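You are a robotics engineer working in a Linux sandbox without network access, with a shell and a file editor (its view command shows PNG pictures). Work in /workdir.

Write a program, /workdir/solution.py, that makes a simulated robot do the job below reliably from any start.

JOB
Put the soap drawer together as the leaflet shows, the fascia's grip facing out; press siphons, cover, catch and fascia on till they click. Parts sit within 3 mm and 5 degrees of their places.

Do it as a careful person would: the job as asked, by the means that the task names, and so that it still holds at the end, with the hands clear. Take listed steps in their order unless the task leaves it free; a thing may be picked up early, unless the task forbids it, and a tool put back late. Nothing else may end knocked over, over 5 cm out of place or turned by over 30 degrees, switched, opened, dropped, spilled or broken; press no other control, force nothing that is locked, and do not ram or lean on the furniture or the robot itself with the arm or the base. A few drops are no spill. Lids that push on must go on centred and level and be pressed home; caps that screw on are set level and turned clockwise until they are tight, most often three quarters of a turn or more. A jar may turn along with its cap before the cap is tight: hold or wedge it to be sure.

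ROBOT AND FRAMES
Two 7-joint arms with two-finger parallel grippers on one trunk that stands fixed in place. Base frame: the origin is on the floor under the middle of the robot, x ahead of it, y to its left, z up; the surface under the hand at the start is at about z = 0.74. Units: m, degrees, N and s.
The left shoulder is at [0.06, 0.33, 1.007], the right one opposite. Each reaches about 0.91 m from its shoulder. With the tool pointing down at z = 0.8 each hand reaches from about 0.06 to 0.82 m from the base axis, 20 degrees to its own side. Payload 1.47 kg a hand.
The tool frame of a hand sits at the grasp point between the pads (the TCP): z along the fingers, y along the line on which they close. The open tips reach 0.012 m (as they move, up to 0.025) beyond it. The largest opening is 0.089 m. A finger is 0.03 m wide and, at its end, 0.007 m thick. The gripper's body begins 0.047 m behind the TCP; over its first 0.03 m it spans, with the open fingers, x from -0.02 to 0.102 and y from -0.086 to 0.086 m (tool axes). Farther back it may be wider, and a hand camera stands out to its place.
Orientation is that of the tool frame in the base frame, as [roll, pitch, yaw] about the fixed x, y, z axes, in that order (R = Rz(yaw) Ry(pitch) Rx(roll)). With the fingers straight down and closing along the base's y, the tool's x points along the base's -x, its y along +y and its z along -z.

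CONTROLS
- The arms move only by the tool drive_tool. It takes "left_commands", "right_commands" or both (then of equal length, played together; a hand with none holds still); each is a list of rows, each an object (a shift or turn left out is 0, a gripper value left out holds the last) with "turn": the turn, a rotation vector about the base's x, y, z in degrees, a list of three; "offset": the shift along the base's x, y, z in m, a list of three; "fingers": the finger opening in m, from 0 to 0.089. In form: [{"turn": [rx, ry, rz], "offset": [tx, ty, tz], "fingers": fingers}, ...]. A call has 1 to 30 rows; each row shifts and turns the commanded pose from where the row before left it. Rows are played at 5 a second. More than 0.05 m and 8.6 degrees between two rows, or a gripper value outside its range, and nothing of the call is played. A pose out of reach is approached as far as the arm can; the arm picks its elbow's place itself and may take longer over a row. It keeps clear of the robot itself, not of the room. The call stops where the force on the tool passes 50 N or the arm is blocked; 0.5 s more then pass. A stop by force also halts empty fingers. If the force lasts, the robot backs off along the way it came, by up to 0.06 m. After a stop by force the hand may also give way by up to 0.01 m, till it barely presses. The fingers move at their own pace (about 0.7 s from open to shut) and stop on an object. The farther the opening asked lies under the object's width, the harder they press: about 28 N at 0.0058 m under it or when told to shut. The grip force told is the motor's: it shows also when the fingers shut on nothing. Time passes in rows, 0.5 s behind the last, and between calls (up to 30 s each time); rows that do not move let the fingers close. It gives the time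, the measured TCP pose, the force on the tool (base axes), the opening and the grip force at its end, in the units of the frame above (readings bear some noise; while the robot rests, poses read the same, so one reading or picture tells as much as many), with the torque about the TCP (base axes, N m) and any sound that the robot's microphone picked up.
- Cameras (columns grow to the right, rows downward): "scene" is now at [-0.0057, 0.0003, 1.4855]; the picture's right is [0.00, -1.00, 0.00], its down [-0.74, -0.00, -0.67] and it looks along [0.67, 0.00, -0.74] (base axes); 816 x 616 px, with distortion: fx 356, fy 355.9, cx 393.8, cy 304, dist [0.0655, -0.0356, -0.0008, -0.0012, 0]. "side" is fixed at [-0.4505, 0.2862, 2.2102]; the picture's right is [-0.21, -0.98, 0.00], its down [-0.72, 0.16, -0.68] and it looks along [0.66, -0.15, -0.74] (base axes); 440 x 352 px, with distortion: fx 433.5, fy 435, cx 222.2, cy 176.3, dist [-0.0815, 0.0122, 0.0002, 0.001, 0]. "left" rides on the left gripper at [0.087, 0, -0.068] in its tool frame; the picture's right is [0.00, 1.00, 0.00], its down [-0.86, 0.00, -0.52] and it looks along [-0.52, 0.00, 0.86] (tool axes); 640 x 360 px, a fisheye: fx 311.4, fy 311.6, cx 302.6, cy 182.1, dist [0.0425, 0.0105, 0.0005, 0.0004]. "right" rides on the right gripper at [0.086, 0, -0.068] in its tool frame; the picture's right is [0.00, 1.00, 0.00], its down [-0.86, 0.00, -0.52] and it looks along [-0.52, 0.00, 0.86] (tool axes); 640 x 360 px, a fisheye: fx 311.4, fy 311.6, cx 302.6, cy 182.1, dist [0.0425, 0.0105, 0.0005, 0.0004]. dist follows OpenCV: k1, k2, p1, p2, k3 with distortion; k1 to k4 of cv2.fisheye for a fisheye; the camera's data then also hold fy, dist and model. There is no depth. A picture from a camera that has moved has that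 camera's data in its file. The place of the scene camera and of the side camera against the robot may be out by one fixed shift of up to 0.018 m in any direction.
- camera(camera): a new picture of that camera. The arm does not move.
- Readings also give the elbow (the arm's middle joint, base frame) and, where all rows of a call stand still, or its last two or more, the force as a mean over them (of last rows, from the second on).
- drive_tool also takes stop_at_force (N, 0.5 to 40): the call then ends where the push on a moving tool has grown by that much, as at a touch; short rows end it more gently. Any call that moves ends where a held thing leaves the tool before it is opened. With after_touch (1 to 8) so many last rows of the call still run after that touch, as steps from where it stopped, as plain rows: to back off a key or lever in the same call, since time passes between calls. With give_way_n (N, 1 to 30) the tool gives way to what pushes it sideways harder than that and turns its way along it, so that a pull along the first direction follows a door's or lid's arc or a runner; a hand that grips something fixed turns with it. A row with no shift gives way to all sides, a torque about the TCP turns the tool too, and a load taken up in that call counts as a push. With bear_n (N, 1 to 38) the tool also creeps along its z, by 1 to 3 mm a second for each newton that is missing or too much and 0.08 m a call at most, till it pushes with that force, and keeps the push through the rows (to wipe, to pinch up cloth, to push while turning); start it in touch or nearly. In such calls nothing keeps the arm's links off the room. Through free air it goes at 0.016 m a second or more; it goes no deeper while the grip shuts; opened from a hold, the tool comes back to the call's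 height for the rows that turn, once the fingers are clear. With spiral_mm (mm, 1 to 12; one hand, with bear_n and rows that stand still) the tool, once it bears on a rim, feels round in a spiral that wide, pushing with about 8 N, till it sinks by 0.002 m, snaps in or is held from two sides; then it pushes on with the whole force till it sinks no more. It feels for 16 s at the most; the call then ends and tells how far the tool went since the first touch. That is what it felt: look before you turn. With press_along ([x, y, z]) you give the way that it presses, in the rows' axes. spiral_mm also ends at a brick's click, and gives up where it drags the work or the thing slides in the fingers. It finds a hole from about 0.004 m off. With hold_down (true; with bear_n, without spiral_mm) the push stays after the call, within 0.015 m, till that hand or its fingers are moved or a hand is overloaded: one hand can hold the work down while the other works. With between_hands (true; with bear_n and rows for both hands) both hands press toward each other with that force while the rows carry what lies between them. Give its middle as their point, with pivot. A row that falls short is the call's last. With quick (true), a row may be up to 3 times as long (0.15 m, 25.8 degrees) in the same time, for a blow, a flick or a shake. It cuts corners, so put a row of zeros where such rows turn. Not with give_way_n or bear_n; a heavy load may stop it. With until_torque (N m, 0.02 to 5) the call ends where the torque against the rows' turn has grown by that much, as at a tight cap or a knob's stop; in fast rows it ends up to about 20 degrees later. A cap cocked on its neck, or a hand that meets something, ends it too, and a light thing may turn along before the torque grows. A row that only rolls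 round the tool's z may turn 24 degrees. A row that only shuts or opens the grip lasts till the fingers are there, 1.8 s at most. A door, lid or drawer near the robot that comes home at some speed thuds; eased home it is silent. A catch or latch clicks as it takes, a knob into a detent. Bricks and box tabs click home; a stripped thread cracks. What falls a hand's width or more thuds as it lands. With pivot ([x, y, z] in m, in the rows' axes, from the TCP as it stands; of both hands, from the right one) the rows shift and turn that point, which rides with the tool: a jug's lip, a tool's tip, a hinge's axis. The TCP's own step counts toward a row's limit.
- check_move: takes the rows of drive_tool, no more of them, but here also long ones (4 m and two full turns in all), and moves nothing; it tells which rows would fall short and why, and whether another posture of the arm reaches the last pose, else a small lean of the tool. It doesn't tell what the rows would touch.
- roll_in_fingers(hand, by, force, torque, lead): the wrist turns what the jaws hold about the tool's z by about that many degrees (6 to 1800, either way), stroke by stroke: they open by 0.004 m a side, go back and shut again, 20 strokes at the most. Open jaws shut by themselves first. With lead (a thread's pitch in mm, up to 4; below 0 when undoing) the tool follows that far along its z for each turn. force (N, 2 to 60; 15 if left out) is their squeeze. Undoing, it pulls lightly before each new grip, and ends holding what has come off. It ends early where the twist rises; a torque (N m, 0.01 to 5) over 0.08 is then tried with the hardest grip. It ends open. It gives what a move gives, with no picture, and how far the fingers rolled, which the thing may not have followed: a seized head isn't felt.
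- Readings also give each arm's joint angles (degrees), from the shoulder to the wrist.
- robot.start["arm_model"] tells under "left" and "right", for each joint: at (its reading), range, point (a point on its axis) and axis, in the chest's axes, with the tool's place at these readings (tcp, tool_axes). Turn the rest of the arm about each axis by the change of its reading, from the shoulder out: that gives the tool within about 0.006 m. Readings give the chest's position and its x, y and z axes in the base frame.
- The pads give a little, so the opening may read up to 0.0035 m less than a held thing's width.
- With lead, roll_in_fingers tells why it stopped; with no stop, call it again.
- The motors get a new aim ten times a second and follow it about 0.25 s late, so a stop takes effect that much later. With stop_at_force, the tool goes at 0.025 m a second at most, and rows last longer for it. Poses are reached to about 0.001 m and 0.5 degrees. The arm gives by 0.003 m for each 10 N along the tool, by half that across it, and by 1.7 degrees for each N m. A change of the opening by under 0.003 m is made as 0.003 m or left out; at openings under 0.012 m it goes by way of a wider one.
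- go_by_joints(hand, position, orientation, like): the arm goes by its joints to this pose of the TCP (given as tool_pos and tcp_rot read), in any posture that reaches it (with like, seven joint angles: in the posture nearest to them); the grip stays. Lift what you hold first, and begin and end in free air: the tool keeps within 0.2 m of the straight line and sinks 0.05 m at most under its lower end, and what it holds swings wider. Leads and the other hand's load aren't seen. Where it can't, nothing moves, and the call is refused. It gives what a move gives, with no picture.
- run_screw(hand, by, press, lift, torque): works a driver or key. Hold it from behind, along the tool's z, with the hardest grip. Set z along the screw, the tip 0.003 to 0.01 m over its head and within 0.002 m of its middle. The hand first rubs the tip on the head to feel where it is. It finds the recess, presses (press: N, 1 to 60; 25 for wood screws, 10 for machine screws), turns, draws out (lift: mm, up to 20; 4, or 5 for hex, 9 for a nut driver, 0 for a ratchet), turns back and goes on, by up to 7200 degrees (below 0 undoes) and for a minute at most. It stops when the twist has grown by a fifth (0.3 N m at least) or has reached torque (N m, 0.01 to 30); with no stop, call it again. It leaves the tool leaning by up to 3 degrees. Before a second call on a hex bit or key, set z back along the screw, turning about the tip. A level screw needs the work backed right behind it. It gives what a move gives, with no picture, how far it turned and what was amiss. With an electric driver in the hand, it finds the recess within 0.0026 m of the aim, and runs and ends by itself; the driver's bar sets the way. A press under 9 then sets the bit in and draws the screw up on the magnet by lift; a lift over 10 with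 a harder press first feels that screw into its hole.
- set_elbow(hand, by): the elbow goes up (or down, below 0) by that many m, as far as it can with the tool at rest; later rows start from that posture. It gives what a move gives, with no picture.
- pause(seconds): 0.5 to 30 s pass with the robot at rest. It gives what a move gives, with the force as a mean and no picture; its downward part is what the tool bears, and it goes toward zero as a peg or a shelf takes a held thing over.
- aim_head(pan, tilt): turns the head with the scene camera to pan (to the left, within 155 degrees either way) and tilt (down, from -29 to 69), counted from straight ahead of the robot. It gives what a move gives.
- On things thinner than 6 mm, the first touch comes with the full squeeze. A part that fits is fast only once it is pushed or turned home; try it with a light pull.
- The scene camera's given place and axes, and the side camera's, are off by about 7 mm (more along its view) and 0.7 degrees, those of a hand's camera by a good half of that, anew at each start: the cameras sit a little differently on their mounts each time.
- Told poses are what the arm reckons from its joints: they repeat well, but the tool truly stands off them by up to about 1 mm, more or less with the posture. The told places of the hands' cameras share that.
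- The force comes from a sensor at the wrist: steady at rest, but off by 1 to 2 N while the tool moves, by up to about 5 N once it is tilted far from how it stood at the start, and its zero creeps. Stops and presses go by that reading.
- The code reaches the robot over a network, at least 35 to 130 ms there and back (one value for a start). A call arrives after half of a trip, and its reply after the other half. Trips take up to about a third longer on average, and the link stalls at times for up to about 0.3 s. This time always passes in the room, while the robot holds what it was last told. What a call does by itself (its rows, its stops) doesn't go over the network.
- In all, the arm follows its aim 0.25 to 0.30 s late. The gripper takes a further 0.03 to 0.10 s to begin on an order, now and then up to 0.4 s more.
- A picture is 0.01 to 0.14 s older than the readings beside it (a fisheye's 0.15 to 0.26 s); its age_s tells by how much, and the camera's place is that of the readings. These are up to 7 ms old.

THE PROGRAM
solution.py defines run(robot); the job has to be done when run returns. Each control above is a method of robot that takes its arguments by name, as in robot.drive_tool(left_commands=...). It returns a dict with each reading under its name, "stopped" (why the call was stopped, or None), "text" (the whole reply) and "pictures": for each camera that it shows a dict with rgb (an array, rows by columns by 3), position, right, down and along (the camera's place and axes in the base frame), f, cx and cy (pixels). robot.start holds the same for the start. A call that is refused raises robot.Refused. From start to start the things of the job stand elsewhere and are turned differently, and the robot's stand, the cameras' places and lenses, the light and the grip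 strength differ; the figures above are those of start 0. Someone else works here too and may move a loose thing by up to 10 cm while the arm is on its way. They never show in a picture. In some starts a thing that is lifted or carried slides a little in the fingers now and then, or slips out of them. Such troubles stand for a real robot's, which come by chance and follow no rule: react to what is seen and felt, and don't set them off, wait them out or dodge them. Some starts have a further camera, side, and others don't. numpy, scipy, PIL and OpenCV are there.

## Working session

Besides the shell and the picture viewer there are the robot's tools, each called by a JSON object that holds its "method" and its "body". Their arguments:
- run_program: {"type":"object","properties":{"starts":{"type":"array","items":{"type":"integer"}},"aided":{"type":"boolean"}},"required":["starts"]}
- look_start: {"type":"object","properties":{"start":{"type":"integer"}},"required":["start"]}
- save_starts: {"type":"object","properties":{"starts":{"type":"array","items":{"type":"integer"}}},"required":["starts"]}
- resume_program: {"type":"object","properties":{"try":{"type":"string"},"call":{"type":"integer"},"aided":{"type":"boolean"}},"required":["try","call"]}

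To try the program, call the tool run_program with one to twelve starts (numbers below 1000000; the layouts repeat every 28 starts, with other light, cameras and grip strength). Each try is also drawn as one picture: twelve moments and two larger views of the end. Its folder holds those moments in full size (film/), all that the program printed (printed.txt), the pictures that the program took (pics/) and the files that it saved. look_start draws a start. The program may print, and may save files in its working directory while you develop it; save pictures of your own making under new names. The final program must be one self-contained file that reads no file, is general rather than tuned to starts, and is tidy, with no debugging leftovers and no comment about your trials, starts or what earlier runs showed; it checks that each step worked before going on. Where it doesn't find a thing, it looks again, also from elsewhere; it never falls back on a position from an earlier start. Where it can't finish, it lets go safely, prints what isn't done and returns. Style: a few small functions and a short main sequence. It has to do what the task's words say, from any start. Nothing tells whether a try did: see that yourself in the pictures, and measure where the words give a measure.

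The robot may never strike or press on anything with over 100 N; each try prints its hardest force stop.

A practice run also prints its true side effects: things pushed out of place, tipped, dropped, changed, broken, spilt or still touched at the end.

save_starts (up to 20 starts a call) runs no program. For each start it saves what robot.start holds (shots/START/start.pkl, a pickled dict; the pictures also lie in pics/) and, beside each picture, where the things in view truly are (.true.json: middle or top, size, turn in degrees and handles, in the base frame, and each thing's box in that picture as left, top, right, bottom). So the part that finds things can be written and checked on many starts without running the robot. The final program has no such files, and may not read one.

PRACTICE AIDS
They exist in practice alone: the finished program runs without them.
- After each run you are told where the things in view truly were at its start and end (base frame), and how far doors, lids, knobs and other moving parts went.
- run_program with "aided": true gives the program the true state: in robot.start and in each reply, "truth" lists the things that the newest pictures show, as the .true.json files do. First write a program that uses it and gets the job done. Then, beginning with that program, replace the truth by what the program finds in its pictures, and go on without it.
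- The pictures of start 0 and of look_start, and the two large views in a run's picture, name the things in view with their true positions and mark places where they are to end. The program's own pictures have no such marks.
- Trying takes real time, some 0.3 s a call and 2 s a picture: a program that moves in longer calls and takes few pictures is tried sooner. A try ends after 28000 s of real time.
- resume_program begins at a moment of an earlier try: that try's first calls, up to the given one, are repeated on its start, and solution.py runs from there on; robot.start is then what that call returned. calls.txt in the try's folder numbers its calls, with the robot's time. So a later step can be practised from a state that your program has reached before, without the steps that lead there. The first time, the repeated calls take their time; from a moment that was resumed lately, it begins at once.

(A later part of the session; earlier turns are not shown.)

```bash
cd /workdir; cat src/c_vision.py
```

```text
# ---------------------------------------------------------------- vision

# Colours as (log red/green, log blue/green), counted from the colour of the table.
COLOURS = {"green": (-0.44, -0.55), "blue": (-0.37, 0.28), "teal": (-0.74, -0.14), "orange": (0.77, -0.99),
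           "wood": (0.35, -0.49), "grey": (0.19, -0.18)}
ON_TABLE = (5, 5, 0, 0, 0, 10)
BLUR = 0.4      # pixels


class Shot:
    """A picture of a hand camera, with the pose of the hand that took it."""

    def __init__(self, arm, picture):
        self.arm, self.lens, self.tool, self.opening = arm, picture, arm.pose, arm.opening
        self.told = shift(*np.multiply(picture["position"], 1000))
        self.told[:3, :3] = Rotation.from_matrix(
            np.transpose([picture["right"], picture["down"], picture["along"]])).as_matrix()
        self.rgb = picture["rgb"].astype(np.float32)
        self.fingers = bounds(self.tool, finger_solids(self.opening))
        self.tones = {}

    @property
    def camera(self):
        return shift(z=-self.arm.table) @ self.told @ self.arm.mount

    def project(self, points, to_camera=None):
        """The pixels of points; they are in the base frame unless `to_camera` tells otherwise."""
        x, y, z = apply(inv(self.camera) if to_camera is None else to_camera, points).T
        radius = np.hypot(x, y) + 1e-9
        angle = np.arctan2(radius, z)
        scale = angle * np.polyval([*self.lens["dist"][3::-1], 1], angle ** 2) / radius
        return np.stack([self.lens["f"] * x * scale + self.lens["cx"],
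                         self.lens["fy"] * y * scale + self.lens["cy"]], -1)

    def shows(self, points, boxes=()):
        """Which points are inside the picture, and not behind the fingers or these boxes."""
        pixels = self.project(points)
        inside = ((pixels > 4) & (pixels < np.subtract(self.rgb.shape[1::-1], 5))).all(1)
        return inside & ~hidden(self.camera[:3, 3], points, [*self.fingers, *boxes])

    def tone(self, name):
        """How much each pixel has the look of that name, from 0 to 1."""
        if name not in self.tones:
            self.tones[name] = self.make_tone(name).astype(np.float32)
        return self.tones[name]

    def make_tone(self, name):
        if name == "log":
            return np.log(cv2.GaussianBlur(self.rgb, (0, 0), 0.7) + 4)
        if name == "light":
            return self.tone("log")[..., 1]
        if name == "chroma":
            chroma = self.tone("log")[..., ::2] - self.tone("light")[..., None]
            return chroma - self.arm.table_colour
        if name == "table":
            return ramp(norm(self.tone("chroma"), axis=-1), 0.16, 0.08)
        if name == "table light":
            weight = cv2.resize(self.tone("table"), None, fx=1 / 8, fy=1 / 8, interpolation=cv2.INTER_AREA) + 1e-4
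            light = cv2.resize(self.tone("light"), weight.shape[::-1], interpolation=cv2.INTER_AREA)
            local = cv2.GaussianBlur(weight * light, (0, 0), 10) / cv2.GaussianBlur(weight, (0, 0), 10)
            return self.tone("light") - cv2.resize(local, self.rgb.shape[1::-1])
        if name == "pale":
            return ramp(self.tone("table light"), -0.25, 0.35) * ramp(norm(self.tone("chroma") - (-0.06, 0.04), axis=-1), 0.22, 0.1)
        if name == "white":
            return self.tone("grey") * ramp(self.tone("table light"), -0.6, 0.3)
        if name == "dull":
            bluish = np.interp(cv2.GaussianBlur(self.tone("grey"), (0, 0), 0.7), (0.1, 0.5, 0.72, 0.95), (0, 1, 1, 0.3))
            return bluish * ramp(self.tone("table light"), 0.6, 0.2) * (1 - self.tone("rim"))
        if name == "rim":
            ridge = cv2.morphologyEx(self.tone("light"), cv2.MORPH_TOPHAT, np.ones((13, 13), np.uint8))
            return ramp(ridge, 0, 0.7) * ramp(cv2.dilate(self.tone("grey"), np.ones((5, 5), np.uint8)), 0.2, 0.6)
        colour = np.array(COLOURS[name])
        share = self.tone("chroma") @ colour / (colour @ colour)
        off = norm(self.tone("chroma") - np.clip(share, 0, 1.3)[..., None] * colour, axis=-1)
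        return np.clip(share, 0, 1) * np.exp(-(off / (0.06 + 0.25 * norm(colour))) ** 2)


def sample(image, pixels):
    pixels = np.asarray(pixels, np.float32)
    return cv2.remap(image, pixels[..., 0], pixels[..., 1], cv2.INTER_LINEAR, borderMode=cv2.BORDER_REPLICATE)


def table_colour(shot):
    """The commonest bluish colour of a picture, as the measure for all other colours."""
    chroma = (shot.tone("log")[..., ::2] - shot.tone("light")[..., None]).reshape(-1, 2)[::7]
    bluish = chroma[chroma[:, 1] - chroma[:, 0] >= np.percentile(chroma[:, 1] - chroma[:, 0], 80) - 0.1]
    return np.median(bluish, 0)


def hull_samples(corners, eye, spacing):
    """Points along the outline of a convex shape as the eye sees it, with tangents and outward normals."""
    ahead = unit(corners.mean(0) - eye)
    across = unit(np.cross(ahead, (0.3, 0.5, 0.8)))
    flat = (corners - eye) @ np.transpose([across, np.cross(ahead, across)]) / ((corners - eye) @ ahead)[:, None]
    ring = corners[cv2.convexHull(np.float32(1000 * flat), returnPoints=False).ravel()]
    sides = np.roll(ring, -1, 0) - ring
    counts = np.maximum(1, np.round(norm(sides, axis=1) / spacing)).astype(int)
    shares = np.concatenate([(np.arange(n) + 0.5) / n for n in counts])[:, None]
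    sides = np.repeat(sides, counts, 0)
    points = np.repeat(ring, counts, 0) + shares * sides
    outward = unit(np.cross(sides, points - eye))
    return points, unit(sides), outward * np.sign(((points - corners.mean(0)) * outward).sum(1))[:, None]


def outline(kind, eye):
    """A thing's visible edges in its own frame: points, tangents and the way into its tone."""
    spacing = max(norm(eye) / 70, np.ptp(kind.solids[0], axis=0).max() / 40)
    found = []
    for i, solid in enumerate(kind.solids if kind.outlined else []):
        core = solid - kind.rounding * np.sign(solid - solid.mean(0))
        points, tangents, outward = hull_samples(core, eye, spacing)
        points = points + kind.rounding * outward
        others = bounds(UPRIGHT, kind.solids[:i] + kind.solids[i + 1:])
        keep = ~hidden(eye, eye + 3 * (points + 0.7 * outward - eye), others)
        found.append((points[keep], tangents[keep], -outward[keep]))
    for corners, sign in kind.faces:
        points, tangents, outward = hull_samples(corners, eye, spacing)
        keep = ~hidden(eye, points + 0.5 * unit(eye - points), bounds(UPRIGHT, kind.solids))
        found.append((points[keep], tangents[keep], -sign * outward[keep]))
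    return [np.vstack(part) for part in zip(*found)]


def find_edges(shot, tone, pixels, normals, reach):
    """The offset along each normal to the best edge, and how clear that edge is (0 to 1).

    A wide search goes by the tone. A narrow one goes by plain colour, which has no bias,
    and only asks that the tone be on the right side.
    """
    steps = np.arange(-reach - 2, reach + 2.1, 0.5)
    line = pixels[:, None] + steps[:, None] * normals[:, None]
    lines = [line + k * normals[:, None, ::-1] * (1, -1) for k in (-1.3, 0, 1.3)]
    profile, middle, fitting = sum(sample(shot.tone(tone), one) for one in lines) * 3, len(steps) // 2, 1.0
    if reach <= 2:
        outside, inside = profile[:, :middle].min(1), profile[:, middle:].max(1)
        fitting = ramp(inside - outside, 0.3, 1.2) * ramp(outside, 7, 4)
        colours = sum(sample(shot.rgb, one) for one in lines) / 3
        contrast = unit(colours[:, middle + 2:middle + 6].mean(1) - colours[:, middle - 5:middle - 1].mean(1))
        profile = np.einsum("nsc,nc->ns", colours, contrast) / 20
    slope = profile[:, 4:] + profile[:, 3:-1] - profile[:, 1:-3] - profile[:, :-4]
    steps = steps[2:-2]
    best = 1 + np.argmax((slope * (1 - 0.4 * (steps / reach) ** 2))[:, 1:-1], 1)
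    before, peak, after = (slope[np.arange(len(best)), best + k] for k in (-1, 0, 1))
    fraction = np.clip((before - after) / np.minimum(before - 2 * peak + after, -1e-6) / 2, -1, 1)
    return steps[best] + fraction / 2, fitting * ramp(peak, 0.2, 0.8)


def measure(shot, kind, pose, boxes, reach):
    """The thing's edge points that the shot shows: (points, pixels, normals, offsets, clarity)."""
    to_camera = inv(shot.camera) @ pose
    points, tangents, inward = outline(kind, inv(to_camera)[:3, 3])
    shown = shot.shows(apply(pose, points), boxes)
    if shown.sum() < 4:
        return None
    points, tangents, inward = points[shown], tangents[shown], inward[shown]
    pixels = shot.project(points, to_camera)
    normals = unit(shot.project(points + 0.1 * tangents, to_camera) - pixels)[:, ::-1] * (1, -1)
    normals *= np.sign(((shot.project(points + 0.1 * inward, to_camera) - pixels) * normals).sum(1))[:, None]
    return points, pixels, normals, *find_edges(shot, kind.tone, pixels, normals, reach)


def fit(kind, shots, place, count, boxes, reaches):
    """Fits a thing's edges to the shots.

    place(x, i) gives the thing's pose for shot i from `count` unknowns x, each expected to
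    lie within about 1 of 0. Returns x and the share of the edges that were found in place.
    One more unknown lets all edges swell alike, as blur makes them do.
    """
    x, support = np.zeros(count + 1), 0.0
    for reach in reaches:
        rows, offsets, clarity = [], [], []
        for i, shot in enumerate(shots):
            seen = measure(shot, kind, place(x[:-1], i), boxes, reach)
            if seen:
                points, pixels, normals = seen[:3]
                moved = [shot.project(points, inv(shot.camera) @ place(x[:-1] + 0.01 * d, i)) for d in np.eye(count)]
                rows.append(np.einsum("knc,nc->nk", [*moved, pixels + 0.01 * BLUR * normals] - pixels, normals) / 0.01)
                offsets.append(seen[3] - BLUR * x[-1])
                clarity.append(seen[4])
        if not rows:
            return x[:-1], 0.0
        rows, offsets, clarity = np.vstack(rows), np.concatenate(offsets), np.concatenate(clarity)
        step = np.zeros_like(x)
        for spread in np.geomspace(reach, max(0.4, reach / 8), 8):
            weights = clarity / (spread ** 2 + (offsets - rows @ step) ** 2) / 4
            step = np.linalg.solve(rows.T @ (rows * weights[:, None]) + np.eye(len(x)), rows.T @ (weights * offsets) - x)
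        x = x + step
        support = np.sum(clarity * np.exp(-(offsets - rows @ step) ** 2)) / (len(clarity) + 4)
    return x[:-1], support


def refine(kind, shots, pose, boxes, spread=ON_TABLE, axes=np.eye(4)):
    """The pose that fits the shots best, and its support.

    `spread` tells how far it may be off along and about each of the axes.
    """
    frame = axes.copy()
    frame[:3, 3] = kind.centre(pose)
    freedom = np.diag(spread)[np.nonzero(spread)]
    nearest = min(norm(shot.camera[:3, 3] - frame[:3, 3]) for shot in shots)
    widest = np.clip(1.5 * max(spread[:3]) * shots[0].lens["f"] / nearest, 5, 24)

    def place(x, _=None):
        return frame @ twist(x @ freedom) @ inv(frame) @ pose

    x, support = fit(kind, shots, place, len(freedom), boxes, [*np.geomspace(widest, 3, 4), 3, 1.5, 1.5])
    return place(x), support


def hole_evidence(kind, shots, pose, boxes):
    """From 1 if the thing's openings are seen where this pose has them, to -1 if seen not to be there."""
    votes = []
    for shot, (middle, normal, half) in product(shots, kind.holes):
        facing = unit(apply(inv(pose), [shot.camera[:3, 3]])[0] - middle) @ normal
        around = np.array([d for d in product((-1, 0, 1), repeat=3) if np.abs(d).sum() == 1 and np.dot(d, half)])
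        points = apply(pose, np.vstack([middle + 0.4 * around * half, middle + around * np.add(half, 2)]))
        if facing > 0.3 and shot.shows(points, boxes).all():
            inside, outside = sample(shot.tone("light"), shot.project(points)[None]).reshape(2, -1)
            votes.append((facing ** 2, ramp(outside.min() - np.median(inside), 0.06, 0.16)
                          - ramp(np.median(outside) - np.median(inside), 0.13, 0.03)))
    return sum(weight * vote for weight, vote in votes) / (0.05 + sum(weight for weight, _ in votes))


def top_view(shots, tone, height, area, cell, boxes):
    """The tone on a level plane, merged from the shots, for the area (x0, y0, x1, y1)."""
    size = np.ceil(np.subtract(area[2:], area[:2]) / cell / 4).astype(int)
    x, y = np.meshgrid(*(area[k] + cell * (4 * np.arange(size[k]) + 1.5) for k in (0, 1)))
    points = np.stack([x.ravel(), y.ravel(), np.full(x.size, height)], 1)
    total, weights = 0, 1e-6
    for shot in shots:
        rays = shot.camera[:3, 3] - points
        weight = shot.shows(points, boxes) * (300 * rays[:, 2] / (rays ** 2).sum(1)) ** 3
        coarse = np.float32(np.dstack([shot.project(points).reshape(*x.shape, 2), weight.reshape(x.shape)]))
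        coarse[..., 2] *= cv2.erode(np.uint8(coarse[..., 2] > 0), None)
        fine = cv2.resize(coarse, None, fx=4, fy=4)
        total, weights = total + fine[..., 2] * sample(shot.tone(tone), fine[..., :2]), weights + fine[..., 2]
    return np.float32(total / weights)


def peaks(view, pattern, yaws, area, cell):
    """The two best places (x, y, yaw) for a pattern in a top view."""
    best, best_yaw = np.zeros_like(view), np.zeros_like(view)
    half = len(pattern) // 2
    for yaw in yaws:
        turned = cv2.warpAffine(pattern, cv2.getRotationMatrix2D((half, half), -float(yaw), 1), pattern.shape)
        score = cv2.filter2D(view, -1, turned, borderType=cv2.BORDER_CONSTANT)
        best_yaw[score > best] = yaw
        best = np.maximum(best, score)
    found, least = [], max(0.1, 0.55 * best.max())
    while len(found) < 2 and best.max() > least:
        row, column = np.unravel_index(best.argmax(), best.shape)
        found.append((area[0] + cell * column, area[1] + cell * row, best_yaw[row, column]))
        cv2.circle(best, (int(column), int(row)), half, 0, -1)
    return found


def plan_of(kind, pose, cell):
    """A thing seen from above: its tone counts for it, and that tone round about it against it."""
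    half = int(max(norm(apply(pose, solid)[:, :2], axis=1).max() for solid in kind.solids) / cell) + 7
    inside = np.zeros((2 * half + 1,) * 2, np.uint8)
    for corners, sign in [(solid, 1) for solid in kind.solids] if kind.outlined else kind.faces:
        ring = cv2.convexHull(np.int32(16 * (apply(pose, corners)[:, :2] / cell + half)))
        cv2.fillConvexPoly(inside, ring, int(sign > 0), cv2.LINE_8, 4)
    around = cv2.dilate(inside, cv2.getStructuringElement(cv2.MORPH_ELLIPSE, (11, 11))) - inside
    return np.float32(inside / inside.sum() - around / around.sum())


def guesses(kind, shots, area, boxes):
    """Rough poses of a thing that rests somewhere in the area (x0, y0, x1, y1)."""
    cell = 1.5 if kind.size < 80 else 2.0 if kind.size < 150 else 3.0
    found = []
    for rest in kind.rests:
        pose = kind.resting(rest)
        top = apply(pose, np.vstack(kind.solids))[:, 2].max()
        view = top_view(shots, kind.tone, 0.65 * top if kind.outlined else kind.faces[0][0][0, 2], area, cell, boxes)
        yaws = np.arange(0, 360 if kind.tone == "rim" else 180, 15 if kind.size < 50 else 4)
        extra = range(0, 360, {"orange": 30, "wood": 90}.get(kind.tone, 180))
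        for x, y, yaw in peaks(view, plan_of(kind, pose, cell), yaws, area, cell):
            for pose in (kind.resting(rest, x, y, yaw + more) for more in extra):
                if not any(kind.alike(pose, other, 15, 20) for other in found):
                    found.append(pose)
    return found


def leaflet_guesses(shots, area):
    """Rough poses of the leaflet, from the line on which it meets the table."""
    pattern = np.zeros((85, 85), np.float32)
    pattern[3:-3, 37:48] = -1 / 529
    pattern[8:-8, 43:48] = 1 / 345
    places = peaks(top_view(shots, "grey", 0, area, 6, []), pattern, range(-36, 37, 3), area, 6)
    return [shift(x, y) @ turn(z=yaw - 90) for x, y, yaw in places]
```

```bash
cd /workdir; cat src/d_arm.py src/e_travel.py
```

```text
# ---------------------------------------------------------------- arms

TABLE = 740.0
OPEN = 88.0
CAMERA = (87, 0, -68)


def tip_depth(opening):
    """How far the finger tips reach beyond the TCP; they swing on 55 mm links."""
    return np.sqrt(55 ** 2 - (opening / 2 - 9) ** 2) - 30


def finger_solids(opening):
    tip, inner = tip_depth(opening), opening / 2
    return [solid * (1, side, 1) for side in (-1, 1)
            for solid in (box(33, (inner - 1, inner + 15), (tip - 45, tip + 1.5)),
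                          box(33, (inner - 3, inner + 27), (-90, tip - 39)))]


def hand_balls(opening):
    """Balls (x, y, z, radius) in the tool frame that cover fingers, links, body and camera."""
    tip, inner = tip_depth(opening), opening / 2
    half = [(x, inner + y, tip - z, 0) for x in (-15, -7.5, 0, 7.5, 15)
            for y, z in ((0, 0), (7, 0), (13, 11), (0, 22), (13, 25), (14, 38))]
    half += [(0, inner + 12, tip - 47, 14), (0, inner + 27, tip - 57, 12), (0, inner + 40, tip - 68, 12),
             (0, 27, -70, 30), (0, 17, -120, 38)]
    middle = [(0, 0, -70, 30), (0, 0, -170, 42), (0, 0, -215, 50), (0, 0, -260, 50),
              (-45, 0, -100, 24), (90, 0, -82, 21), (58, 0, -105, 10)]
    return np.vstack([half, np.multiply(half, (1, -1, 1, 1)), middle])


def rows_between(a, b, pace):
    """Drive rows for the straight way from pose a to pose b, at `pace` mm a row at most."""
    offset, spin = difference(a, b)
    count = max(1, int(np.ceil(max(norm(offset) / pace, norm(spin) / 8.4))))
    return [{"offset": (offset / count / 1000).tolist(), "turn": (spin / count).tolist()}] * count


class Arm:
    """One arm: its kinematics, its latest readings and its plain moves."""

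    def __init__(self, robot, side, readings):
        self.robot, self.side, self.readings = robot, side, readings
        model = robot.start["arm_model"][side]
        chest = np.eye(4)
        chest[:3, :3] = np.transpose(robot.start["chest axes"])
        chest[:3, 3] = np.multiply(robot.start["chest position"], 1000) - (0, 0, TABLE)
        self.zero, self.limits = np.array(model["at"]), np.array(model["range"])
        self.points = apply(chest, np.multiply(model["point"], 1000))
        self.axes = unit(np.array(model["axis"]) @ chest[:3, :3].T)
        self.flange = chest @ shift(*np.multiply(model["tcp"], 1000))
        self.flange[:3, :3] = chest[:3, :3] @ np.transpose(model["tool_axes"])
        self.shoulder = self.points[0]
        self.table = TABLE
        self.mount = np.eye(4)
        self.table_colour = None
        self.held = None
        self.heard = ""

    @property
    def pose(self):
        pose = shift(*np.multiply(self.readings[self.side + "_tool_pos"], 1000) - (0, 0, self.table))
        pose[:3, :3] = Rotation.from_euler("xyz", self.readings[self.side + "_tcp_rot"], degrees=True).as_matrix()
        return pose

    @property
    def joints(self):
        return np.array(self.readings[self.side + "_joint angles"])

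    @property
    def opening(self):
        return self.readings[self.side + "_width"] * 1000

    @property
    def force(self):
        return np.array(self.readings[self.side + "_wrist_force"])

    def forward(self, joints):
        """The tool poses and the joints' points and axes for rows of joint angles."""
        chain = np.tile(np.eye(4), (len(joints), 1, 1))
        points, axes = [], []
        for point, axis, angles in zip(self.points, self.axes, (joints - self.zero).T):
            points.append(chain[:, :3, :3] @ point + chain[:, :3, 3])
            axes.append(chain[:, :3, :3] @ axis)
            chain[:, :3, :3] = chain[:, :3, :3] @ Rotation.from_rotvec(np.outer(angles, axis), degrees=True).as_matrix()
            chain[:, :3, 3] = points[-1] - chain[:, :3, :3] @ point
        return chain @ self.flange, np.stack(points, 1), np.stack(axes, 1)

    def postures(self, poses):
        """Elbow-up joint angles for the poses, and the strain of each (infinite out of reach)."""
        out = poses[:, :3, 3] - 150 * poses[:, :3, 2] - self.shoulder
        joints = np.tile([0.0, 20, 0, 100, 0, 70, 0], (len(poses), 1))
        joints[:, 0] = np.degrees(np.arctan2(out[:, 1], out[:, 0])) * self.axes[0, 2]
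        reached, _, axes = self.forward(joints)
        sine = (np.cross(reached[:, :3, 0], poses[:, :3, 0]) * axes[:, 6]).sum(1)
        joints[:, 6] = np.degrees(np.arctan2(sine, (reached[:, :3, 0] * poses[:, :3, 0]).sum(1)))
        for step in range(30):
            reached, points, axes = self.forward(joints)
            offset, spin = difference(reached, poses)
            error = np.hstack([offset / 5, spin])
            jacobian = np.dstack([np.radians(np.cross(axes, reached[:, None, :3, 3] - points)) / 5, axes])
            ease = -joints * (0, 0, 0.3, 0, 0.08, 0, 0)
            ease[:, 6] = np.clip(joints[:, 6], -145, 145) - joints[:, 6]
            ease *= step < 24
            error_left = error - np.einsum("nji,nj->ni", jacobian, ease)
            gram = np.swapaxes(jacobian, 1, 2) @ jacobian + 1e-3 * np.eye(6)
            change = ease + (jacobian @ np.linalg.solve(gram, error_left[..., None]))[..., 0]
            joints += change / np.maximum(1, abs(change).max(1, keepdims=True) / 20)
            joints[:, 3] = np.maximum(joints[:, 3], 38)
            joints[:, 6] = (joints[:, 6] + 180) % 360 - 180
        margin = np.minimum(joints - self.limits[:, 0], self.limits[:, 1] - joints).min(1)
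        strain = (np.maximum(0, 70 - joints[:, 3]) / 20) ** 2 + (np.maximum(0, 35 - margin) / 20) ** 2
        strain += (np.maximum(0, 25 - joints[:, 5]) / 40) ** 2 + (joints[:, 4] / 120) ** 2
        wrist, half_span = points[:, 5, :2], abs(self.shoulder[1])
        from_trunk = np.hypot(wrist[:, 0] - self.shoulder[0], np.maximum(0, abs(wrist[:, 1]) - half_span))
        strain += (np.maximum(0, 260 - norm(wrist - self.shoulder[:2], axis=1)) / 50) ** 2
        strain += (np.maximum(0, 220 - from_trunk) / 35) ** 2
        strain += self.crossing(poses[:, :3, 3])
        return joints, np.where((norm(error, axis=1) < 0.2) & (margin > 10), strain, np.inf)

    def crossing(self, points):
        """The strain of reaching far over to the other arm's side."""
        return (np.maximum(0, -np.sign(self.shoulder[1]) * points[..., 1] - 130) / 70) ** 2

    def link_balls(self, joints):
        """Centres of the balls, 55 mm in radius, that cover forearm and wrist."""
        points = self.forward(joints)[1]
        elbow, wrist, last = points[:, 3], points[:, 5], points[:, 6]
        return np.stack([elbow, (elbow + wrist) / 2, (elbow + 4 * wrist) / 5, wrist, (wrist + last) / 2], 1)

    def call(self, control, **arguments):
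        try:
            reply = getattr(self.robot, control)(**arguments)
        except self.robot.Refused as refusal:
            raise Failed(f"the {self.side} arm's {control} was refused: {refusal}")
        self.readings.update(reply)
        self.heard += " ".join(line for line in reply["text"].splitlines() if "heard" in line)
        if "left the tool" in (reply.get("stopped") or "") and self.held:
            name, self.held = self.held.name, None
            raise Failed(f"the {name} slipped out of the fingers")
        return reply

    def can_follow(self, poses):
        """Asks the robot whether the tool gets through these poses in straight lines."""
        steps = [difference(a, b) for a, b in zip([self.pose, *poses], poses)]
        rows = [{"offset": (offset / 1000).tolist(), "turn": spin.tolist()} for offset, spin in steps]
        try:
            return "fall short" not in self.robot.check_move(**{self.side + "_commands": rows})["text"]
        except self.robot.Refused:
            return False

    def play(self, rows, **options):
        """Plays drive rows; returns why they were stopped, if they were."""
        for first in range(0, len(rows), 30):
            reply = self.call("drive_tool", **{self.side + "_commands": rows[first:first + 30]}, **options)
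            if reply["stopped"]:
                return reply["stopped"]
        return None

    def move(self, *poses, pace=30, opening=None, **options):
        """Goes through the poses in straight lines, and makes sure of having arrived."""
        rows = [row for a, b in zip([self.pose, *poses], poses) for row in rows_between(a, b, pace)]
        if opening is not None:
            rows[0] = {**rows[0], "fingers": opening / 1000}
        stopped = self.play(rows + [{"offset": [0, 0, 0]}] * 2 * (pace > 10), **options)
        distance, angle = apart(self.pose, poses[-1])
        if stopped or distance > 5 or angle > 2.5:
            raise Failed(f"the {self.side} hand did not arrive: {stopped or 'it fell short'}")

    def swing(self, pose, joints):
        """Goes to the pose by the joints, in the posture nearest to the given one."""
        self.call("go_by_joints", hand=self.side, like=joints.tolist(),
                  position=((pose[:3, 3] + (0, 0, self.table)) / 1000).tolist(),
                  orientation=Rotation.from_matrix(pose[:3, :3]).as_euler("xyz", degrees=True).tolist())

    def grip(self, opening):
        self.play([{"fingers": float(np.clip(opening, 0, OPEN)) / 1000}])

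    def snap(self):
        self.call("pause", seconds=0.5)
        shot = Shot(self, self.call("camera", camera=self.side)["pictures"][self.side])
        if self.table_colour is None:
            self.table_colour = table_colour(shot)
        return shot


# ---------------------------------------------------------------- getting about

AREA = (270, -560, 1030, 560)
WALL = bounds(UPRIGHT, [box((1040, 1100), 3000, (0, 1000))])
HOVER = 55.0


class Bench:
    """Both arms, and what is known about the things on the table."""

    def __init__(self, robot):
        readings = dict(robot.start)
        self.arms = [Arm(robot, side, readings) for side in ("left", "right")]
        self.poses = {}         # of the things that rest on the table
        self.seated = {}        # of the parts that are in, counted from the shell
        self.sure = set()       # the things of which it is known which way round they lie
        self.doubtful = set()   # the seated parts that are yet to be looked at
        self.unclicked = []     # the seated parts that gave no click even when pressed from above
        self.shunned = []       # tool poses that led to trouble

    def other(self, arm):
        return self.arms[arm is self.arms[0]]

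    def boxes(self, *leave_out, margin=0.0):
        poses = {**self.poses, **{name: self.poses["shell"] @ seat for name, seat in self.seated.items()}}
        return [one for name, pose in poses.items() if name not in leave_out
                for one in bounds(pose, KINDS[name].bulk, margin)]


def room(tools, balls, boxes):
    """For each tool pose, the least distance from the balls to the table and the boxes."""
    centres = apply(tools, balls[:, :3])
    return (np.minimum(gap(centres, boxes), centres[..., 2]) - balls[:, 3]).min(-1)


def load_balls(arm, opening):
    """The balls that cover the hand and what it holds."""
    if not arm.held:
        return np.vstack([hand_balls(opening), hand_balls(arm.opening)])
    points = apply(arm.held.hold, skin(KINDS[arm.held.name].bulk, 22))
    return np.vstack([hand_balls(arm.opening), np.pad(points, ((0, 0), (0, 1)))])


def arm_boxes(arm):
    """The room that an arm takes up as it stands."""
    links = [one for centre in arm.link_balls(arm.joints[None])[0] for one in bounds(shift(*centre), [box(100, 100, 100)])]
    hand = [box(70, 170, (-85, -30)), box((-62, 105), 100, (-280, -60)), *finger_solids(arm.opening)]
    return links + bounds(arm.pose, hand)


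def ease(bench, arm, tools, opening, boxes, ways=()):
    """The cost of each tool pose for the arm: infinite if it is out of reach or in the way of something.

    Each of the ways is a function that gives further poses which have to be fit as well.
    """
    balls = hand_balls(opening)
    balls[balls[:, 3] > 0, 3] += 4
    cost = np.where(room(tools, balls, []) > 0.8, 0.0, np.inf)
    cost[norm(tools[:, :3, 3] - 230 * tools[:, :3, 2] - arm.shoulder, axis=1) > 730] = np.inf
    for poses in (tools, *(way(tools) for way in ways)):
        live = np.flatnonzero(np.isfinite(cost))
        free = room(poses[live], balls, boxes + WALL) if len(live) else np.zeros(0)
        cost[live] += np.where(free > 0, 0.3 * ramp(free, 12, 0), np.inf)
        live = np.flatnonzero(np.isfinite(cost))
        if len(live):
            joints, strain = arm.postures(poses[live])
            strain[gap(arm.link_balls(joints), boxes + WALL).min(1) < 65] = np.inf
            cost[live] += (strain + abs(joints - arm.joints).max(1) / 500) / (1 + len(ways))
    for pose in bench.shunned:
        distance, angle = apart(tools, pose)
        cost += 2 * ((distance < 40) & (angle < 20))
    return cost


def backed(tools, distance=HOVER):
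    return tools @ shift(z=-distance)


def lifted(tools, height=HOVER):
    return shift(z=height) @ tools


def line(a, b, spacing=15):
    """Poses along the straight way from a to b, without a."""
    offset, spin = difference(a, b)
    count = 1 + int(max(norm(offset) / spacing, norm(spin) / 8))
    return [shift(*a[:3, 3] + k / count * offset) @ turn(*k / count * spin) @ shift(*-a[:3, 3]) @ a
            for k in range(1, count + 1)]


def raised(arm, pose, balls, height):
    """The pose lifted till all is that high, and drawn in if the reach asks for it; with its joints."""
    pose = lifted(pose, max(0, height - room(pose, balls, [])))
    inward = unit((arm.shoulder - pose[:3, 3]) * (1, 1, 0))
    poses = np.array([shift(*pull * inward) @ pose for pull in (0, 20, 50, 100)])
    joints, strain = arm.postures(poses)
    best = np.argmin(strain + (0, 2, 4, 6))
    return (poses[best], joints[best]) if np.isfinite(strain[best]) else (None, None)


def routes(bench, arm, goal, opening, floor):
    """Clear ways to the goal, the lowest first: up, across by the joints, and down."""
    start, balls = arm.pose, load_balls(arm, opening)
    boxes = bench.boxes() + WALL + arm_boxes(bench.other(arm))
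    least = min(12, room(start, balls, boxes) - 2, max(0, room(goal, balls, boxes) - 2))
    nearby = norm(goal[:2, 3] - start[:2, 3]) < 90
    for height in [0] * int(nearby) + [floor + more for more in (0, 40, 80, 140, 220)]:
        (first, begin), (last, end) = (raised(arm, pose, balls, height) for pose in (start, goal))
        if first is None or last is None:
            continue
        begin[6] += 360 * np.round((arm.joints[6] - begin[6]) / 360)
        joints = np.linspace(begin, end, 2 + int(abs(end - begin).max() / 15))
        way = [first, *arm.forward(joints)[0][1:-1], last, goal]
        dense = np.array([pose for a, b in zip([start, *way], way) for pose in line(a, b)])
        if room(dense, balls, boxes).min() > least and gap(arm.link_balls(joints), boxes).min() > 55:
            yield [pose for before, pose in zip([start, *way], way) if max(apart(before, pose)) > 0.01] or [goal]


def home(arm):
    return shift(420, np.copysign(590, arm.shoulder[1]), 240) @ turn(z=180) @ DOWN


def follow(arm, ways, opening=None, then=()):
    """Takes the first of the ways that the arm can go, with the poses after it; tells if there was one."""
    for way in ways:
        if len(way) + len(then) <= 30 and arm.can_follow([*way, *then]):
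            arm.move(*way, pace=25 if arm.held else 45, opening=opening)
            return True
    return False


def raise_elbow(arm):
    """Brings the elbow back up, as planning takes it to be; tells whether it is."""
    if abs(arm.joints[2]) > 35 and arm.joints[1] > 0:
        arm.call("set_elbow", hand=arm.side, by=0.2)
    return abs(arm.joints[2]) < 65


def travel(bench, arm, goal, opening=None, floor=85, then=()):
    """Takes the hand to the goal, if need be by way of its home, where it may change its posture."""
    near = apart(arm.pose, goal)[0] < 30
    if near or raise_elbow(arm) or arm.held:
        if follow(arm, routes(bench, arm, goal, opening or arm.opening, floor), opening, then):
            return
    go_home(bench, arm)
    if not follow(arm, routes(bench, arm, goal, opening or arm.opening, floor), opening, then):
        bench.shunned.append(goal)
        raise Failed(f"the {arm.side} hand finds no clear way")


def go_home(bench, arm):
    """Takes the hand to its home; where no straight way leads there, it rises and swings over by the joints."""
    goal = home(arm)
    raise_elbow(arm)
    if not follow(arm, routes(bench, arm, goal, arm.opening, 130)):
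        inward = unit((arm.shoulder - arm.pose[:3, 3]) * (1, 1, 0))
        high = lifted(arm.pose, max(0, 220 - room(arm.pose, load_balls(arm, OPEN), [])))
        plumb = shift(*high[:2, 3], 240) @ turn(z=np.degrees(np.arctan2(-high[0, 1], high[1, 1]))) @ DOWN
        ways = ([lifted(arm.pose, 30), shift(*pull * inward) @ pose] for pull in (0, 60, 120, -60) for pose in (plumb, high))
        if not follow(arm, ways):
            raise Failed(f"the {arm.side} hand finds no way home")
    elif raise_elbow(arm):
        return
    arm.swing(goal, arm.postures(goal[None])[0][0])


def park(bench, arm):
    if apart(arm.pose, home(arm))[0] > 20:
        go_home(bench, arm)
```

```bash
cd /workdir; cat src/f_find.py; cat dev/dbg.py; cat dev/t_plan.py; cat /tmp/sub.py
```

```text
# ---------------------------------------------------------------- finding things

@dataclass
class Sighting:
    """One way in which a thing may lie, and how well the pictures bear it out."""
    pose: np.ndarray
    support: float
    evidence: float
    score: float


def around(point, radius):
    return (*np.maximum(point[:2] - radius, AREA[:2]), *np.minimum(point[:2] + radius, AREA[2:]))


def recognise(bench, name, shots, area):
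    """The distinct ways in which the thing may lie in the area, the likeliest first."""
    kind, known = KINDS[name], bench.poses.get(name)
    boxes = bench.boxes(name, margin=1)
    rough = leaflet_guesses(shots, area) if name == "leaflet" else guesses(kind, shots, area, boxes)
    if name in PLATES and "block" in bench.poses:
        rough += [bench.poses["block"] @ quarter @ slot for quarter in (UPRIGHT, turn(z=90)) for slot in SLOTS]
    found = []
    for guess in rough if known is None else [known, *rough]:
        pose, support = refine(kind, shots, guess, boxes, (15, 15, 0, 0, 0, 6) if name == "leaflet" else ON_TABLE)
        evidence = hole_evidence(kind, shots, pose, boxes)
        trusted = name in bench.sure and kind.alike(pose, known) or name in PLATES and pose[2, 2] > 0.9
        found.append(Sighting(pose, support, evidence, support + 0.5 * evidence + 0.3 * trusted))
    least = max([0.2, *(one.support - 0.2 for one in found)])
    found = sorted((one for one in found if one.support > least), key=lambda one: -one.score)
    return [one for i, one in enumerate(found) if not any(kind.alike(one.pose, better.pose) for better in found[:i])]


def update(bench, name, shots, area):
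    """Notes where the shots show the thing; returns the ways of lying that are still in question."""
    if name in PLATES and "block" in bench.poses:
        update(bench, "block", shots, around(bench.poses["block"][:3, 3], 170))
    found = recognise(bench, name, shots, area)
    found = [one for one in found if one.score > found[0].score - 0.18]
    if found:
        bench.poses[name] = found[0].pose
        (bench.sure.add if len(found) == 1 or not KINDS[name].holes else bench.sure.discard)(name)
    return found


def look(bench, arms, target, distance, wish):
    """A picture of the target from the easiest place; wish(tools, eyes) adds to the cost of places."""
    boxes, choices = bench.boxes(margin=15), []
    for arm in arms:
        ahead = np.degrees(np.arctan2(*(target - arm.shoulder)[1::-1]))
        options = np.array(list(product((0, 20, 40, 55), range(0, 360, 30), (0, 60, 140))))
        tools = np.array([shift(*target) @ turn(z=ahead) @ turn(y=-lean) @ turn(z=heading) @ DOWN
                          @ shift(z=-distance - more) for lean, heading, more in options])
        eyes = apply(tools, [CAMERA])[:, 0]
        costs = ease(bench, arm, tools, OPEN, boxes) + wish(tools, eyes) + options[:, 0] / 100 + options[:, 2] / 100
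        costs += 2 * ramp(unit(eyes - target)[:, 2], 0.6, 0.3) + 3 * ramp(room(tools, hand_balls(OPEN), []), 40, 20)
        costs += 5 * hidden(eyes, target + 25 * unit(eyes - target), [b for b in bench.boxes() if gap(target, [b]) > 8])
        choices.append((costs.min(), arm, tools[costs.argmin()]))
    cost, arm, tool = min(choices, key=lambda choice: choice[0])
    if not np.isfinite(cost):
        raise Failed("there is no place to look from")
    park(bench, bench.other(arm))
    travel(bench, arm, tool, OPEN)
    return arm.snap()


def novelty(shots):
    """A wish for places unlike those of these shots."""
    return lambda tools, _: sum(2 * ramp(apart(tools, shot.tool)[1], 100, 0) for shot in shots)


def survey(bench, heading=90):
    """Pictures of the whole table from high up."""
    shots = []
    for arm, side in zip(bench.arms, (1, -1)):
        park(bench, bench.other(arm))
        for y in (100, 340):
            travel(bench, arm, shift(570, side * y, 320) @ turn(z=side * heading) @ turn(y=15) @ DOWN, OPEN)
            shots.append(arm.snap())
    return shots


def take_stock(bench, shots, names):
    for name in names:
        bench.poses.pop(name, None)
        bench.sure.discard(name)
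    for name in names:
        update(bench, name, shots, AREA)
        bench.sure.discard(name)


def loose(bench):
    return [name for name in KINDS if name not in (*bench.seated, "leaflet", "shell")]


def search(bench, name):
    """Looks all over the table again for a thing that is not where it was."""
    for heading in (90, -90, 150):
        shots = survey(bench, heading)
        update(bench, "shell", shots, AREA)
        take_stock(bench, shots, loose(bench))
        if name in bench.poses:
            return
    raise Failed(f"the {name} is not to be seen")


def locate(bench, name):
    """Looks at a thing from close by, from more sides if it is not plain which way round it lies."""
    kind, shots, rivals = KINDS[name], [], []
    for _ in range(4):
        if name not in bench.poses:
            search(bench, name)
            shots = []
        target = kind.centre(bench.poses[name])
        normals = [-pose[:3, 2] for pose in [one.pose for one in rivals if not one.evidence] or [bench.poses[name]]]

        def wish(tools, eyes):
            facing = (unit(eyes - target) @ np.transpose(normals)) * bool(kind.holes)
            return novelty(shots)(tools, eyes) - 1.5 * ramp(facing if rivals else abs(facing), 0.3, 0.65).sum(1)

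        shots.append(look(bench, bench.arms, target, 50 + 0.55 * kind.size, wish))
        rivals = update(bench, name, shots, around(target, 120 + kind.size / 2))
        if rivals and name in bench.sure and rivals[0].support > 0.4 and norm(kind.centre(rivals[0].pose) - target) < 40:
            return
        if not rivals and len(shots) > 1 and name != "shell":
            del bench.poses[name]
    if not rivals:
        raise Failed(f"the {name} is not to be seen")


def sits(bench, name):
    """Whether a picture along the shell's compartments shows the part in its seat."""
    kind, shots = KINDS[name], []
    for _ in range(2):
        shell = bench.poses["shell"]
        target = kind.centre(shell @ bench.seated[name])

        def wish(tools, eyes):
            return novelty(shots)(tools, eyes) + 4 * abs(unit(eyes - target) @ shell[:3, 0])

        shots.append(look(bench, bench.arms, target, 60 + 0.4 * kind.size, wish))
        update(bench, "shell", shots[-1:], around(shell[:3, 3], 200))
        seat = bench.poses["shell"] @ bench.seated[name]
        pose, support = refine(kind, shots[-1:], seat, bench.boxes(name), (1, 1, 2, 1.5, 1.5, 1.5))
        if support > 0.4 and kind.alike(seat, pose, 4, 4):
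            return True
    return False


def calibrate(bench, arm):
    """Finds how the camera truly sits on the hand, from views of the shell's rim from all sides."""
    shots, places = [], []
    for _ in range(9):
        shot = look(bench, [arm], apply(bench.poses["shell"], [(0, 0, RIM)])[0], 190, novelty(shots[-3:]))
        if update(bench, "shell", [shot], around(bench.poses["shell"][:3, 3], 240)):
            shots.append(shot)
            places.append(bench.poses["shell"][:3, 3])
        if len(shots) >= 4:
            rough = shift(*np.mean(places[-4:], 0) - places[-1]) @ bench.poses["shell"]
            if fit_mount(bench, arm, shots[-4:], rough):
                return
    raise Failed(f"the {arm.side} camera could not be calibrated")


def fit_mount(bench, arm, shots, rough):
    """Fits the camera's mount, the shell's pose and a little play for each shot; tells if they agree."""
    cameras = [shot.camera for shot in shots]

    def unpack(x):
        return twist(x[:6] * (5, 5, 7, 0.5, 0.5, 0.5)), rough @ twist([*x[6:9] * (6, 6, 0.5), 0, 0, 2 * x[9]])

    def place(x, i):
        mount, pose = unpack(x)
        return cameras[i] @ inv(cameras[i] @ mount) @ shift(*0.25 * x[10 + 3 * i:13 + 3 * i]) @ pose

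    x, support = fit(KINDS["shell"], shots, place, 10 + 3 * len(shots), [], (18, 14, 10, 7, 5, 3, 3, 1.5, 1.5))
    if support < 0.5 or abs(x).max() > 5:
        return False
    mount, pose = unpack(x)
    arm.mount, arm.table = arm.mount @ mount, arm.table + pose[2, 3]
    bench.poses["shell"] = shift(z=-pose[2, 3]) @ pose
    return True


def get_bearings(bench):
    """Finds the leaflet and the shell, calibrates both cameras on the shell, then finds all the rest."""
    for heading in (90, -90, 150):
        shots = survey(bench, heading)
        take_stock(bench, shots, ["leaflet", "shell"])
        if "shell" in bench.poses and "leaflet" in bench.poses:
            for arm in bench.arms[::-1]:
                calibrate(bench, arm)
            return take_stock(bench, shots, ["leaflet", *loose(bench)])
    raise Failed("the shell and the leaflet are not to be seen")


# ---- development wrapper
import pickle as _pk, time as _tm, traceback as _tb, inspect as _in
np.set_printoptions(precision=1,suppress=True,linewidth=170)
_LOG=[]; _T0=_tm.time(); _STATE={'calls':0}; _OUT=[]
_TN={'shell':'soap drawer shell','gate':'liquid gate','divider':'prewash divider','cover':'softener cover','catch':'release catch','fascia':'drawer fascia','block':'slotted block'}
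def dbg(*a):
    b=_STATE.get('bench'); r=b.arms[0].readings if b else {}
    line=' '.join(['[%3.0f|c%d|p%d]'%(r.get('clock',0),_STATE['calls'],len(_LOG)-1)]+[('%.2f'%x if isinstance(x,(float,np.floating)) else str(x)) for x in a])
    with open('log.txt','a') as f: f.write(line+'\n')
def pz(T):
    return '(%.1f %.1f %.1f | %.1f %.1f %.1f)'%(*T[:3,3],*Rotation.from_matrix(T[:3,:3]).as_euler('zyx',degrees=True)[::-1])
def _lean(T): return np.degrees(np.arccos(min(1,-T[2,2])))
def _show(m): return m and '%s c%.1f lean %.0f>%.0f w%.0f g%.1f at(%.0f,%.0f)'%(m.arm.side[0],m.cost,_lean(m.grasp.tool),_lean(m.target@inv(m.grasp.hold)),m.grasp.width,m.grasp.cost,*m.target[:2,3])
def _truth(name):
    for o in _STATE.get('truth') or []:
        if o['name']==_TN.get(name,name): return 'true(%.0f %.0f %.0f y%.0f t%.0f)'%(*(np.array(o['centre'])*1000-(0,0,740)),o['yaw'],o['tilt'])
    return ''
def _wrap(name,before=None,after=None,owner=None):
    f=getattr(owner,name) if owner else globals().get(name)
    if f is None: return
    def g(*a,**k):
        s=before(*a,**k) if before else None
        r=f(*a,**k)
        if after: after(r,s,*a,**k)
        return r
    setattr(owner,name,g) if owner else globals().__setitem__(name,g)
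def _bench(r,s,self,robot): _STATE['bench']=self
_wrap('__init__',after=_bench,owner=Bench)
def _shot(r,s,self,arm,picture):
    b=_STATE['bench']; self.index=len(_LOG)
    tag=[f.function for f in _in.stack(0)[1:12] if f.function not in('g','_shot','snap','__init__','look')][0]
    _LOG.append(dict(tag=tag,cam=arm.side,pic=picture,mount=arm.mount.copy(),table=arm.table,colour=arm.table_colour,poses=dict(b.poses),seated=dict(b.seated),
        held=arm.held and (arm.held.name,arm.held.hold.copy()),truth=arm.readings.get('truth'),state={k:v for k,v in arm.readings.items() if k not in('pictures','arm_model','text','truth')}))
_wrap('__init__',after=_shot,owner=Shot)
def _call(r,s,self,control,**k):
    _STATE['calls']+=1
    if r.get('truth'): _STATE['truth']=r['truth']
    with open('replies.txt','a') as f: f.write('#%d %s %s %s\n%s\n'%(_STATE['calls'],self.side,control,{a:(b if 'commands' not in a else len(b)) for a,b in k.items()},r['text']))
    snd=[l for l in r['text'].splitlines() if 'sound' in l or 'heard' in l or 'microphone' in l]
    if r.get('stopped') and 'as much as was asked' not in r['stopped'] or snd: dbg('   ',self.side,control,'stopped:',str(r.get('stopped'))[:110],snd or '')
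_wrap('call',after=_call,owner=Arm)
def _cf(r,s,self,poses):
    _STATE['calls']+=1
    if not r: dbg('    cannot follow',self.side,pz(poses[-1]),self.joints)
_wrap('can_follow',after=_cf,owner=Arm)
def _upd(r,s,bench,name,shots,area):
    dbg('  see',name,' | '.join('s%.2f e%.1f up%.0f'%(o.support,o.evidence,o.pose[2,2]) for o in r),r and '(%.1f %.1f) y%.0f'%(*KINDS[name].centre(r[0].pose)[:2],np.degrees(np.arctan2(r[0].pose[1,0],r[0].pose[0,0]))),'sure' if name in bench.sure else '',_truth(name))
_wrap('update',after=_upd)
_wrap('fit_mount',after=lambda r,s,bench,arm,shots,rough: dbg('mount',arm.side,r,len(shots),pz(arm.mount),'table %.2f'%arm.table,pz(bench.poses['shell']),'sup',_STATE['support']))
def _fit(r,s,*a): _STATE['support']=r[1]
_wrap('fit',after=_fit)
def _hold(r,s,arm,shot):
    k=KINDS[arm.held.name]; c=k.centre(arm.pose@r); tl=np.degrees(np.arccos(min(1,(arm.pose@r)[2,2]))); _STATE['hold']=r
    dbg('  hold',arm.held.name,'w%.1f'%arm.opening,'s',_STATE['sup'],'d',k.centre(r)-k.centre(arm.held.hold),difference(arm.held.hold,r)[1],'est(%.0f %.0f %.0f t%.0f)'%(*c,tl),_truth(arm.held.name))
_wrap('seen_hold',after=_hold)
def _ref(r,s,kind,shots,pose,boxes,spread=None,*a):
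    _STATE['sup']=r[1]
    f=_in.stack(0)[2].function
    if f in('line_up','sits','hand_over'): dbg('  refit',f,'s%.2f'%r[1],*difference(pose,r[0]))
    elif f=='seen_hold' and r[1]<0.25: dbg('  poor hold s%.2f'%r[1])
_wrap('refine',after=_ref)
_wrap('line_up',after=lambda r,s,b,arm,seat,h: _STATE.__setitem__('goal',b.poses['shell']@seat@inv(r)))
_wrap('sits',after=lambda r,s,b,n: dbg('SITS',n,r,_truth(n),_truth('shell')))
def _touch(r,s,arm,goal,force,*a):
    if r or force>7: dbg('  touch %.0fN'%force,r,'z %.1f'%arm.pose[2,3],'from goal %s'%(arm.pose[:3,3]-_STATE['goal'][:3,3]) if 'goal' in _STATE and norm(arm.pose[:2,3]-_STATE['goal'][:2,3])<20 else 'left %.1f'%(arm.pose[2,3]-goal[2,3]),'SNAP'*('snap' in arm.heard))
_wrap('touch',after=_touch)
_wrap('swing',before=lambda self,*a: dbg('  swing',self.side,self.joints),owner=Arm)
_wrap('press_on_top',after=lambda r,*a: dbg('TOP PRESS',r))
_wrap('carry_out',before=lambda b,m: dbg('MOVE',m.grasp.name,_show(m)))
_wrap('insert',before=lambda b,m: dbg('INSERT',m.grasp.name,_show(m)),after=lambda r,s,b,m: (_STATE.get('truth') and m.arm.snap(),dbg('DONE',m.grasp.name,'DOUBT'*(m.grasp.name in b.doubtful),_truth(m.grasp.name),_truth('shell'))))
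_wrap('hand_over',before=lambda b,u,d: dbg('HAND',_show(u),'/',_show(d)))
_wrap('drag',before=lambda b,n,arm,tool,pulls: dbg('DRAG',n,arm.side,pz(tool),*[p[:2,3] for p in pulls]))
def _failed(r,s,self,*a): dbg('!! Failed:',*a,*([pz(x.pose) for x in _STATE['bench'].arms] if 'slipped' in a[0] else []))
_wrap('__init__',after=_failed,owner=Failed)
_run=run
def run(robot):
    try: _run(robot)
    except BaseException as e:
        dbg('CRASH',_tb.format_exc()); print('CRASH',repr(e))
    finally:
        dbg('seated',list(_STATE['bench'].seated))
        dbg('END real %.0f cpu %.0f'%(_tm.time()-_T0,_tm.process_time()))
        _pk.dump(_LOG,open('log.pkl','wb'))
from off import *
def true_poses(n):
    T=truth_of(n); P={}
    for name,tn in TN.items():
        k=KINDS[name]
        if name=='block': continue
        o=T[tn]; x,y=np.array(o['centre'][:2])*1000; yaw=o['yaw']
        if name=='shell': P[name]=shift(x,y)@turn(z=yaw)@shift(0,12,0)
        elif name in PLATES: P[name]=shift(x,y,4)@turn(z=yaw)
        elif 'siphon' in name: P[name]=k.resting(ON_FRONT,x,y,yaw+90)
        else: P[name]=k.resting(k.rests[0],x,y,yaw)
    P['block']=shift(*(P['gate'][:3,3]+P['divider'][:3,3])/2-(0,0,4))@turn(z=T['liquid gate']['yaw'])
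    P['leaflet']={10:shift(790,-130)@turn(z=-103),12:shift(780,-130)@turn(z=-90),24:shift(772,-177)@turn(z=-85),16:shift(794,-266)@turn(z=-92),17:shift(849,-89)@turn(z=-97),0:shift(862,-58)@turn(z=-94),5:shift(827,-72)@turn(z=-99),11:shift(812,-159)@turn(z=-92),3:shift(822,-12)@turn(z=-90),9:shift(847,34)@turn(z=-91)}.get(n,shift(860,-30)@turn(z=-90))
    return P
def lean(T): return np.degrees(np.arccos(min(1,-T[2,2])))
def show(m): return '%s c%.1f lean %.0f>%.0f w%.0f g%.1f at(%.0f,%.0f)'%(m.arm.side[0],m.cost,lean(m.grasp.tool),lean(m.target@inv(m.grasp.hold)),m.grasp.width,m.grasp.cost,*m.target[:2,3])
def sim(n):
    b=Bench(FakeRobot(start_of(n))); b.poses=true_poses(n); t=time.time(); out=[]
    m=plan_shell(b)
    if m: out.append('SHELL '+show(m)+' %.1f>%.1f'%(awkwardness(b,b.poses['shell'][None])[0],awkwardness(b,m.target[None])[0])); b.poses['shell']=m.target
    else: out.append('shell stays %.1f'%awkwardness(b,b.poses['shell'][None])[0])
    for name in ORDER:
        o=name+':'
        for k in range(5):
            m=plan_insert(b,name,b.poses[name])
            if m:
                o+=' INS '+show(m); b.seated[name]=inv(b.poses['shell'])@m.target; del b.poses[name]; break
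            if name=='fascia' and b.poses[name][2,2]<0.5:
                h=plan_handover(b,name)
                if h: o+=' HAND '+show(h[0])+' / '+show(h[1]); b.poses[name]=h[1].target; continue
            elif (m:=plan_transfer(b,name,UPRIGHT)): o+=' STAND '+show(m); b.poses[name]=m.target; continue
            if (m:=plan_transfer(b,name,KINDS[name].rests[0])): o+=' FETCH '+show(m); b.poses[name]=m.target; continue
            if (d:=plan_drag(b,name)): o+=' DRAG %s %.0f'%(d[0].side[0],lean(d[1])); b.poses[name]=d[2][-1]@b.poses[name]; continue
            o+=' !!!STUCK'; break
        else: o+=' !!!LOOP'
        out.append(o)
    return out,time.time()-t
if __name__=='__main__':
    for n in eval(sys.argv[1]):
        o,t=sim(n)
        if len(sys.argv)>2: o=[x for x in o if any(k in x for k in('SHELL','shell','FETCH','DRAG','!!!','HAND')) or __import__('re').search(r'c([3-9]|\d\d)\.',x)]
        print(n,'%.0fs'%t,*o,sep='\n  ',flush=True)
import re
def sub(f,a,b):
    t=open('/workdir/src/'+f).read(); assert t.count(a)==1,(f,t.count(a),a); open('/workdir/src/'+f,'w').write(t.replace(a,b))
def fn(f,name,new):
    """replace a top-level function"""
    t=open('/workdir/src/'+f).read()
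    m=re.search(r'^def %s\(.*?(?=^\n\n\S|\Z)'%name,t,re.S|re.M); assert m,(f,name)
    new=new.strip('\n')
    rest=t[m.end():]
    open('/workdir/src/'+f,'w').write(t[:m.start()]+new+'\n'+rest if new else t[:m.start()]+rest.lstrip('\n'))
```

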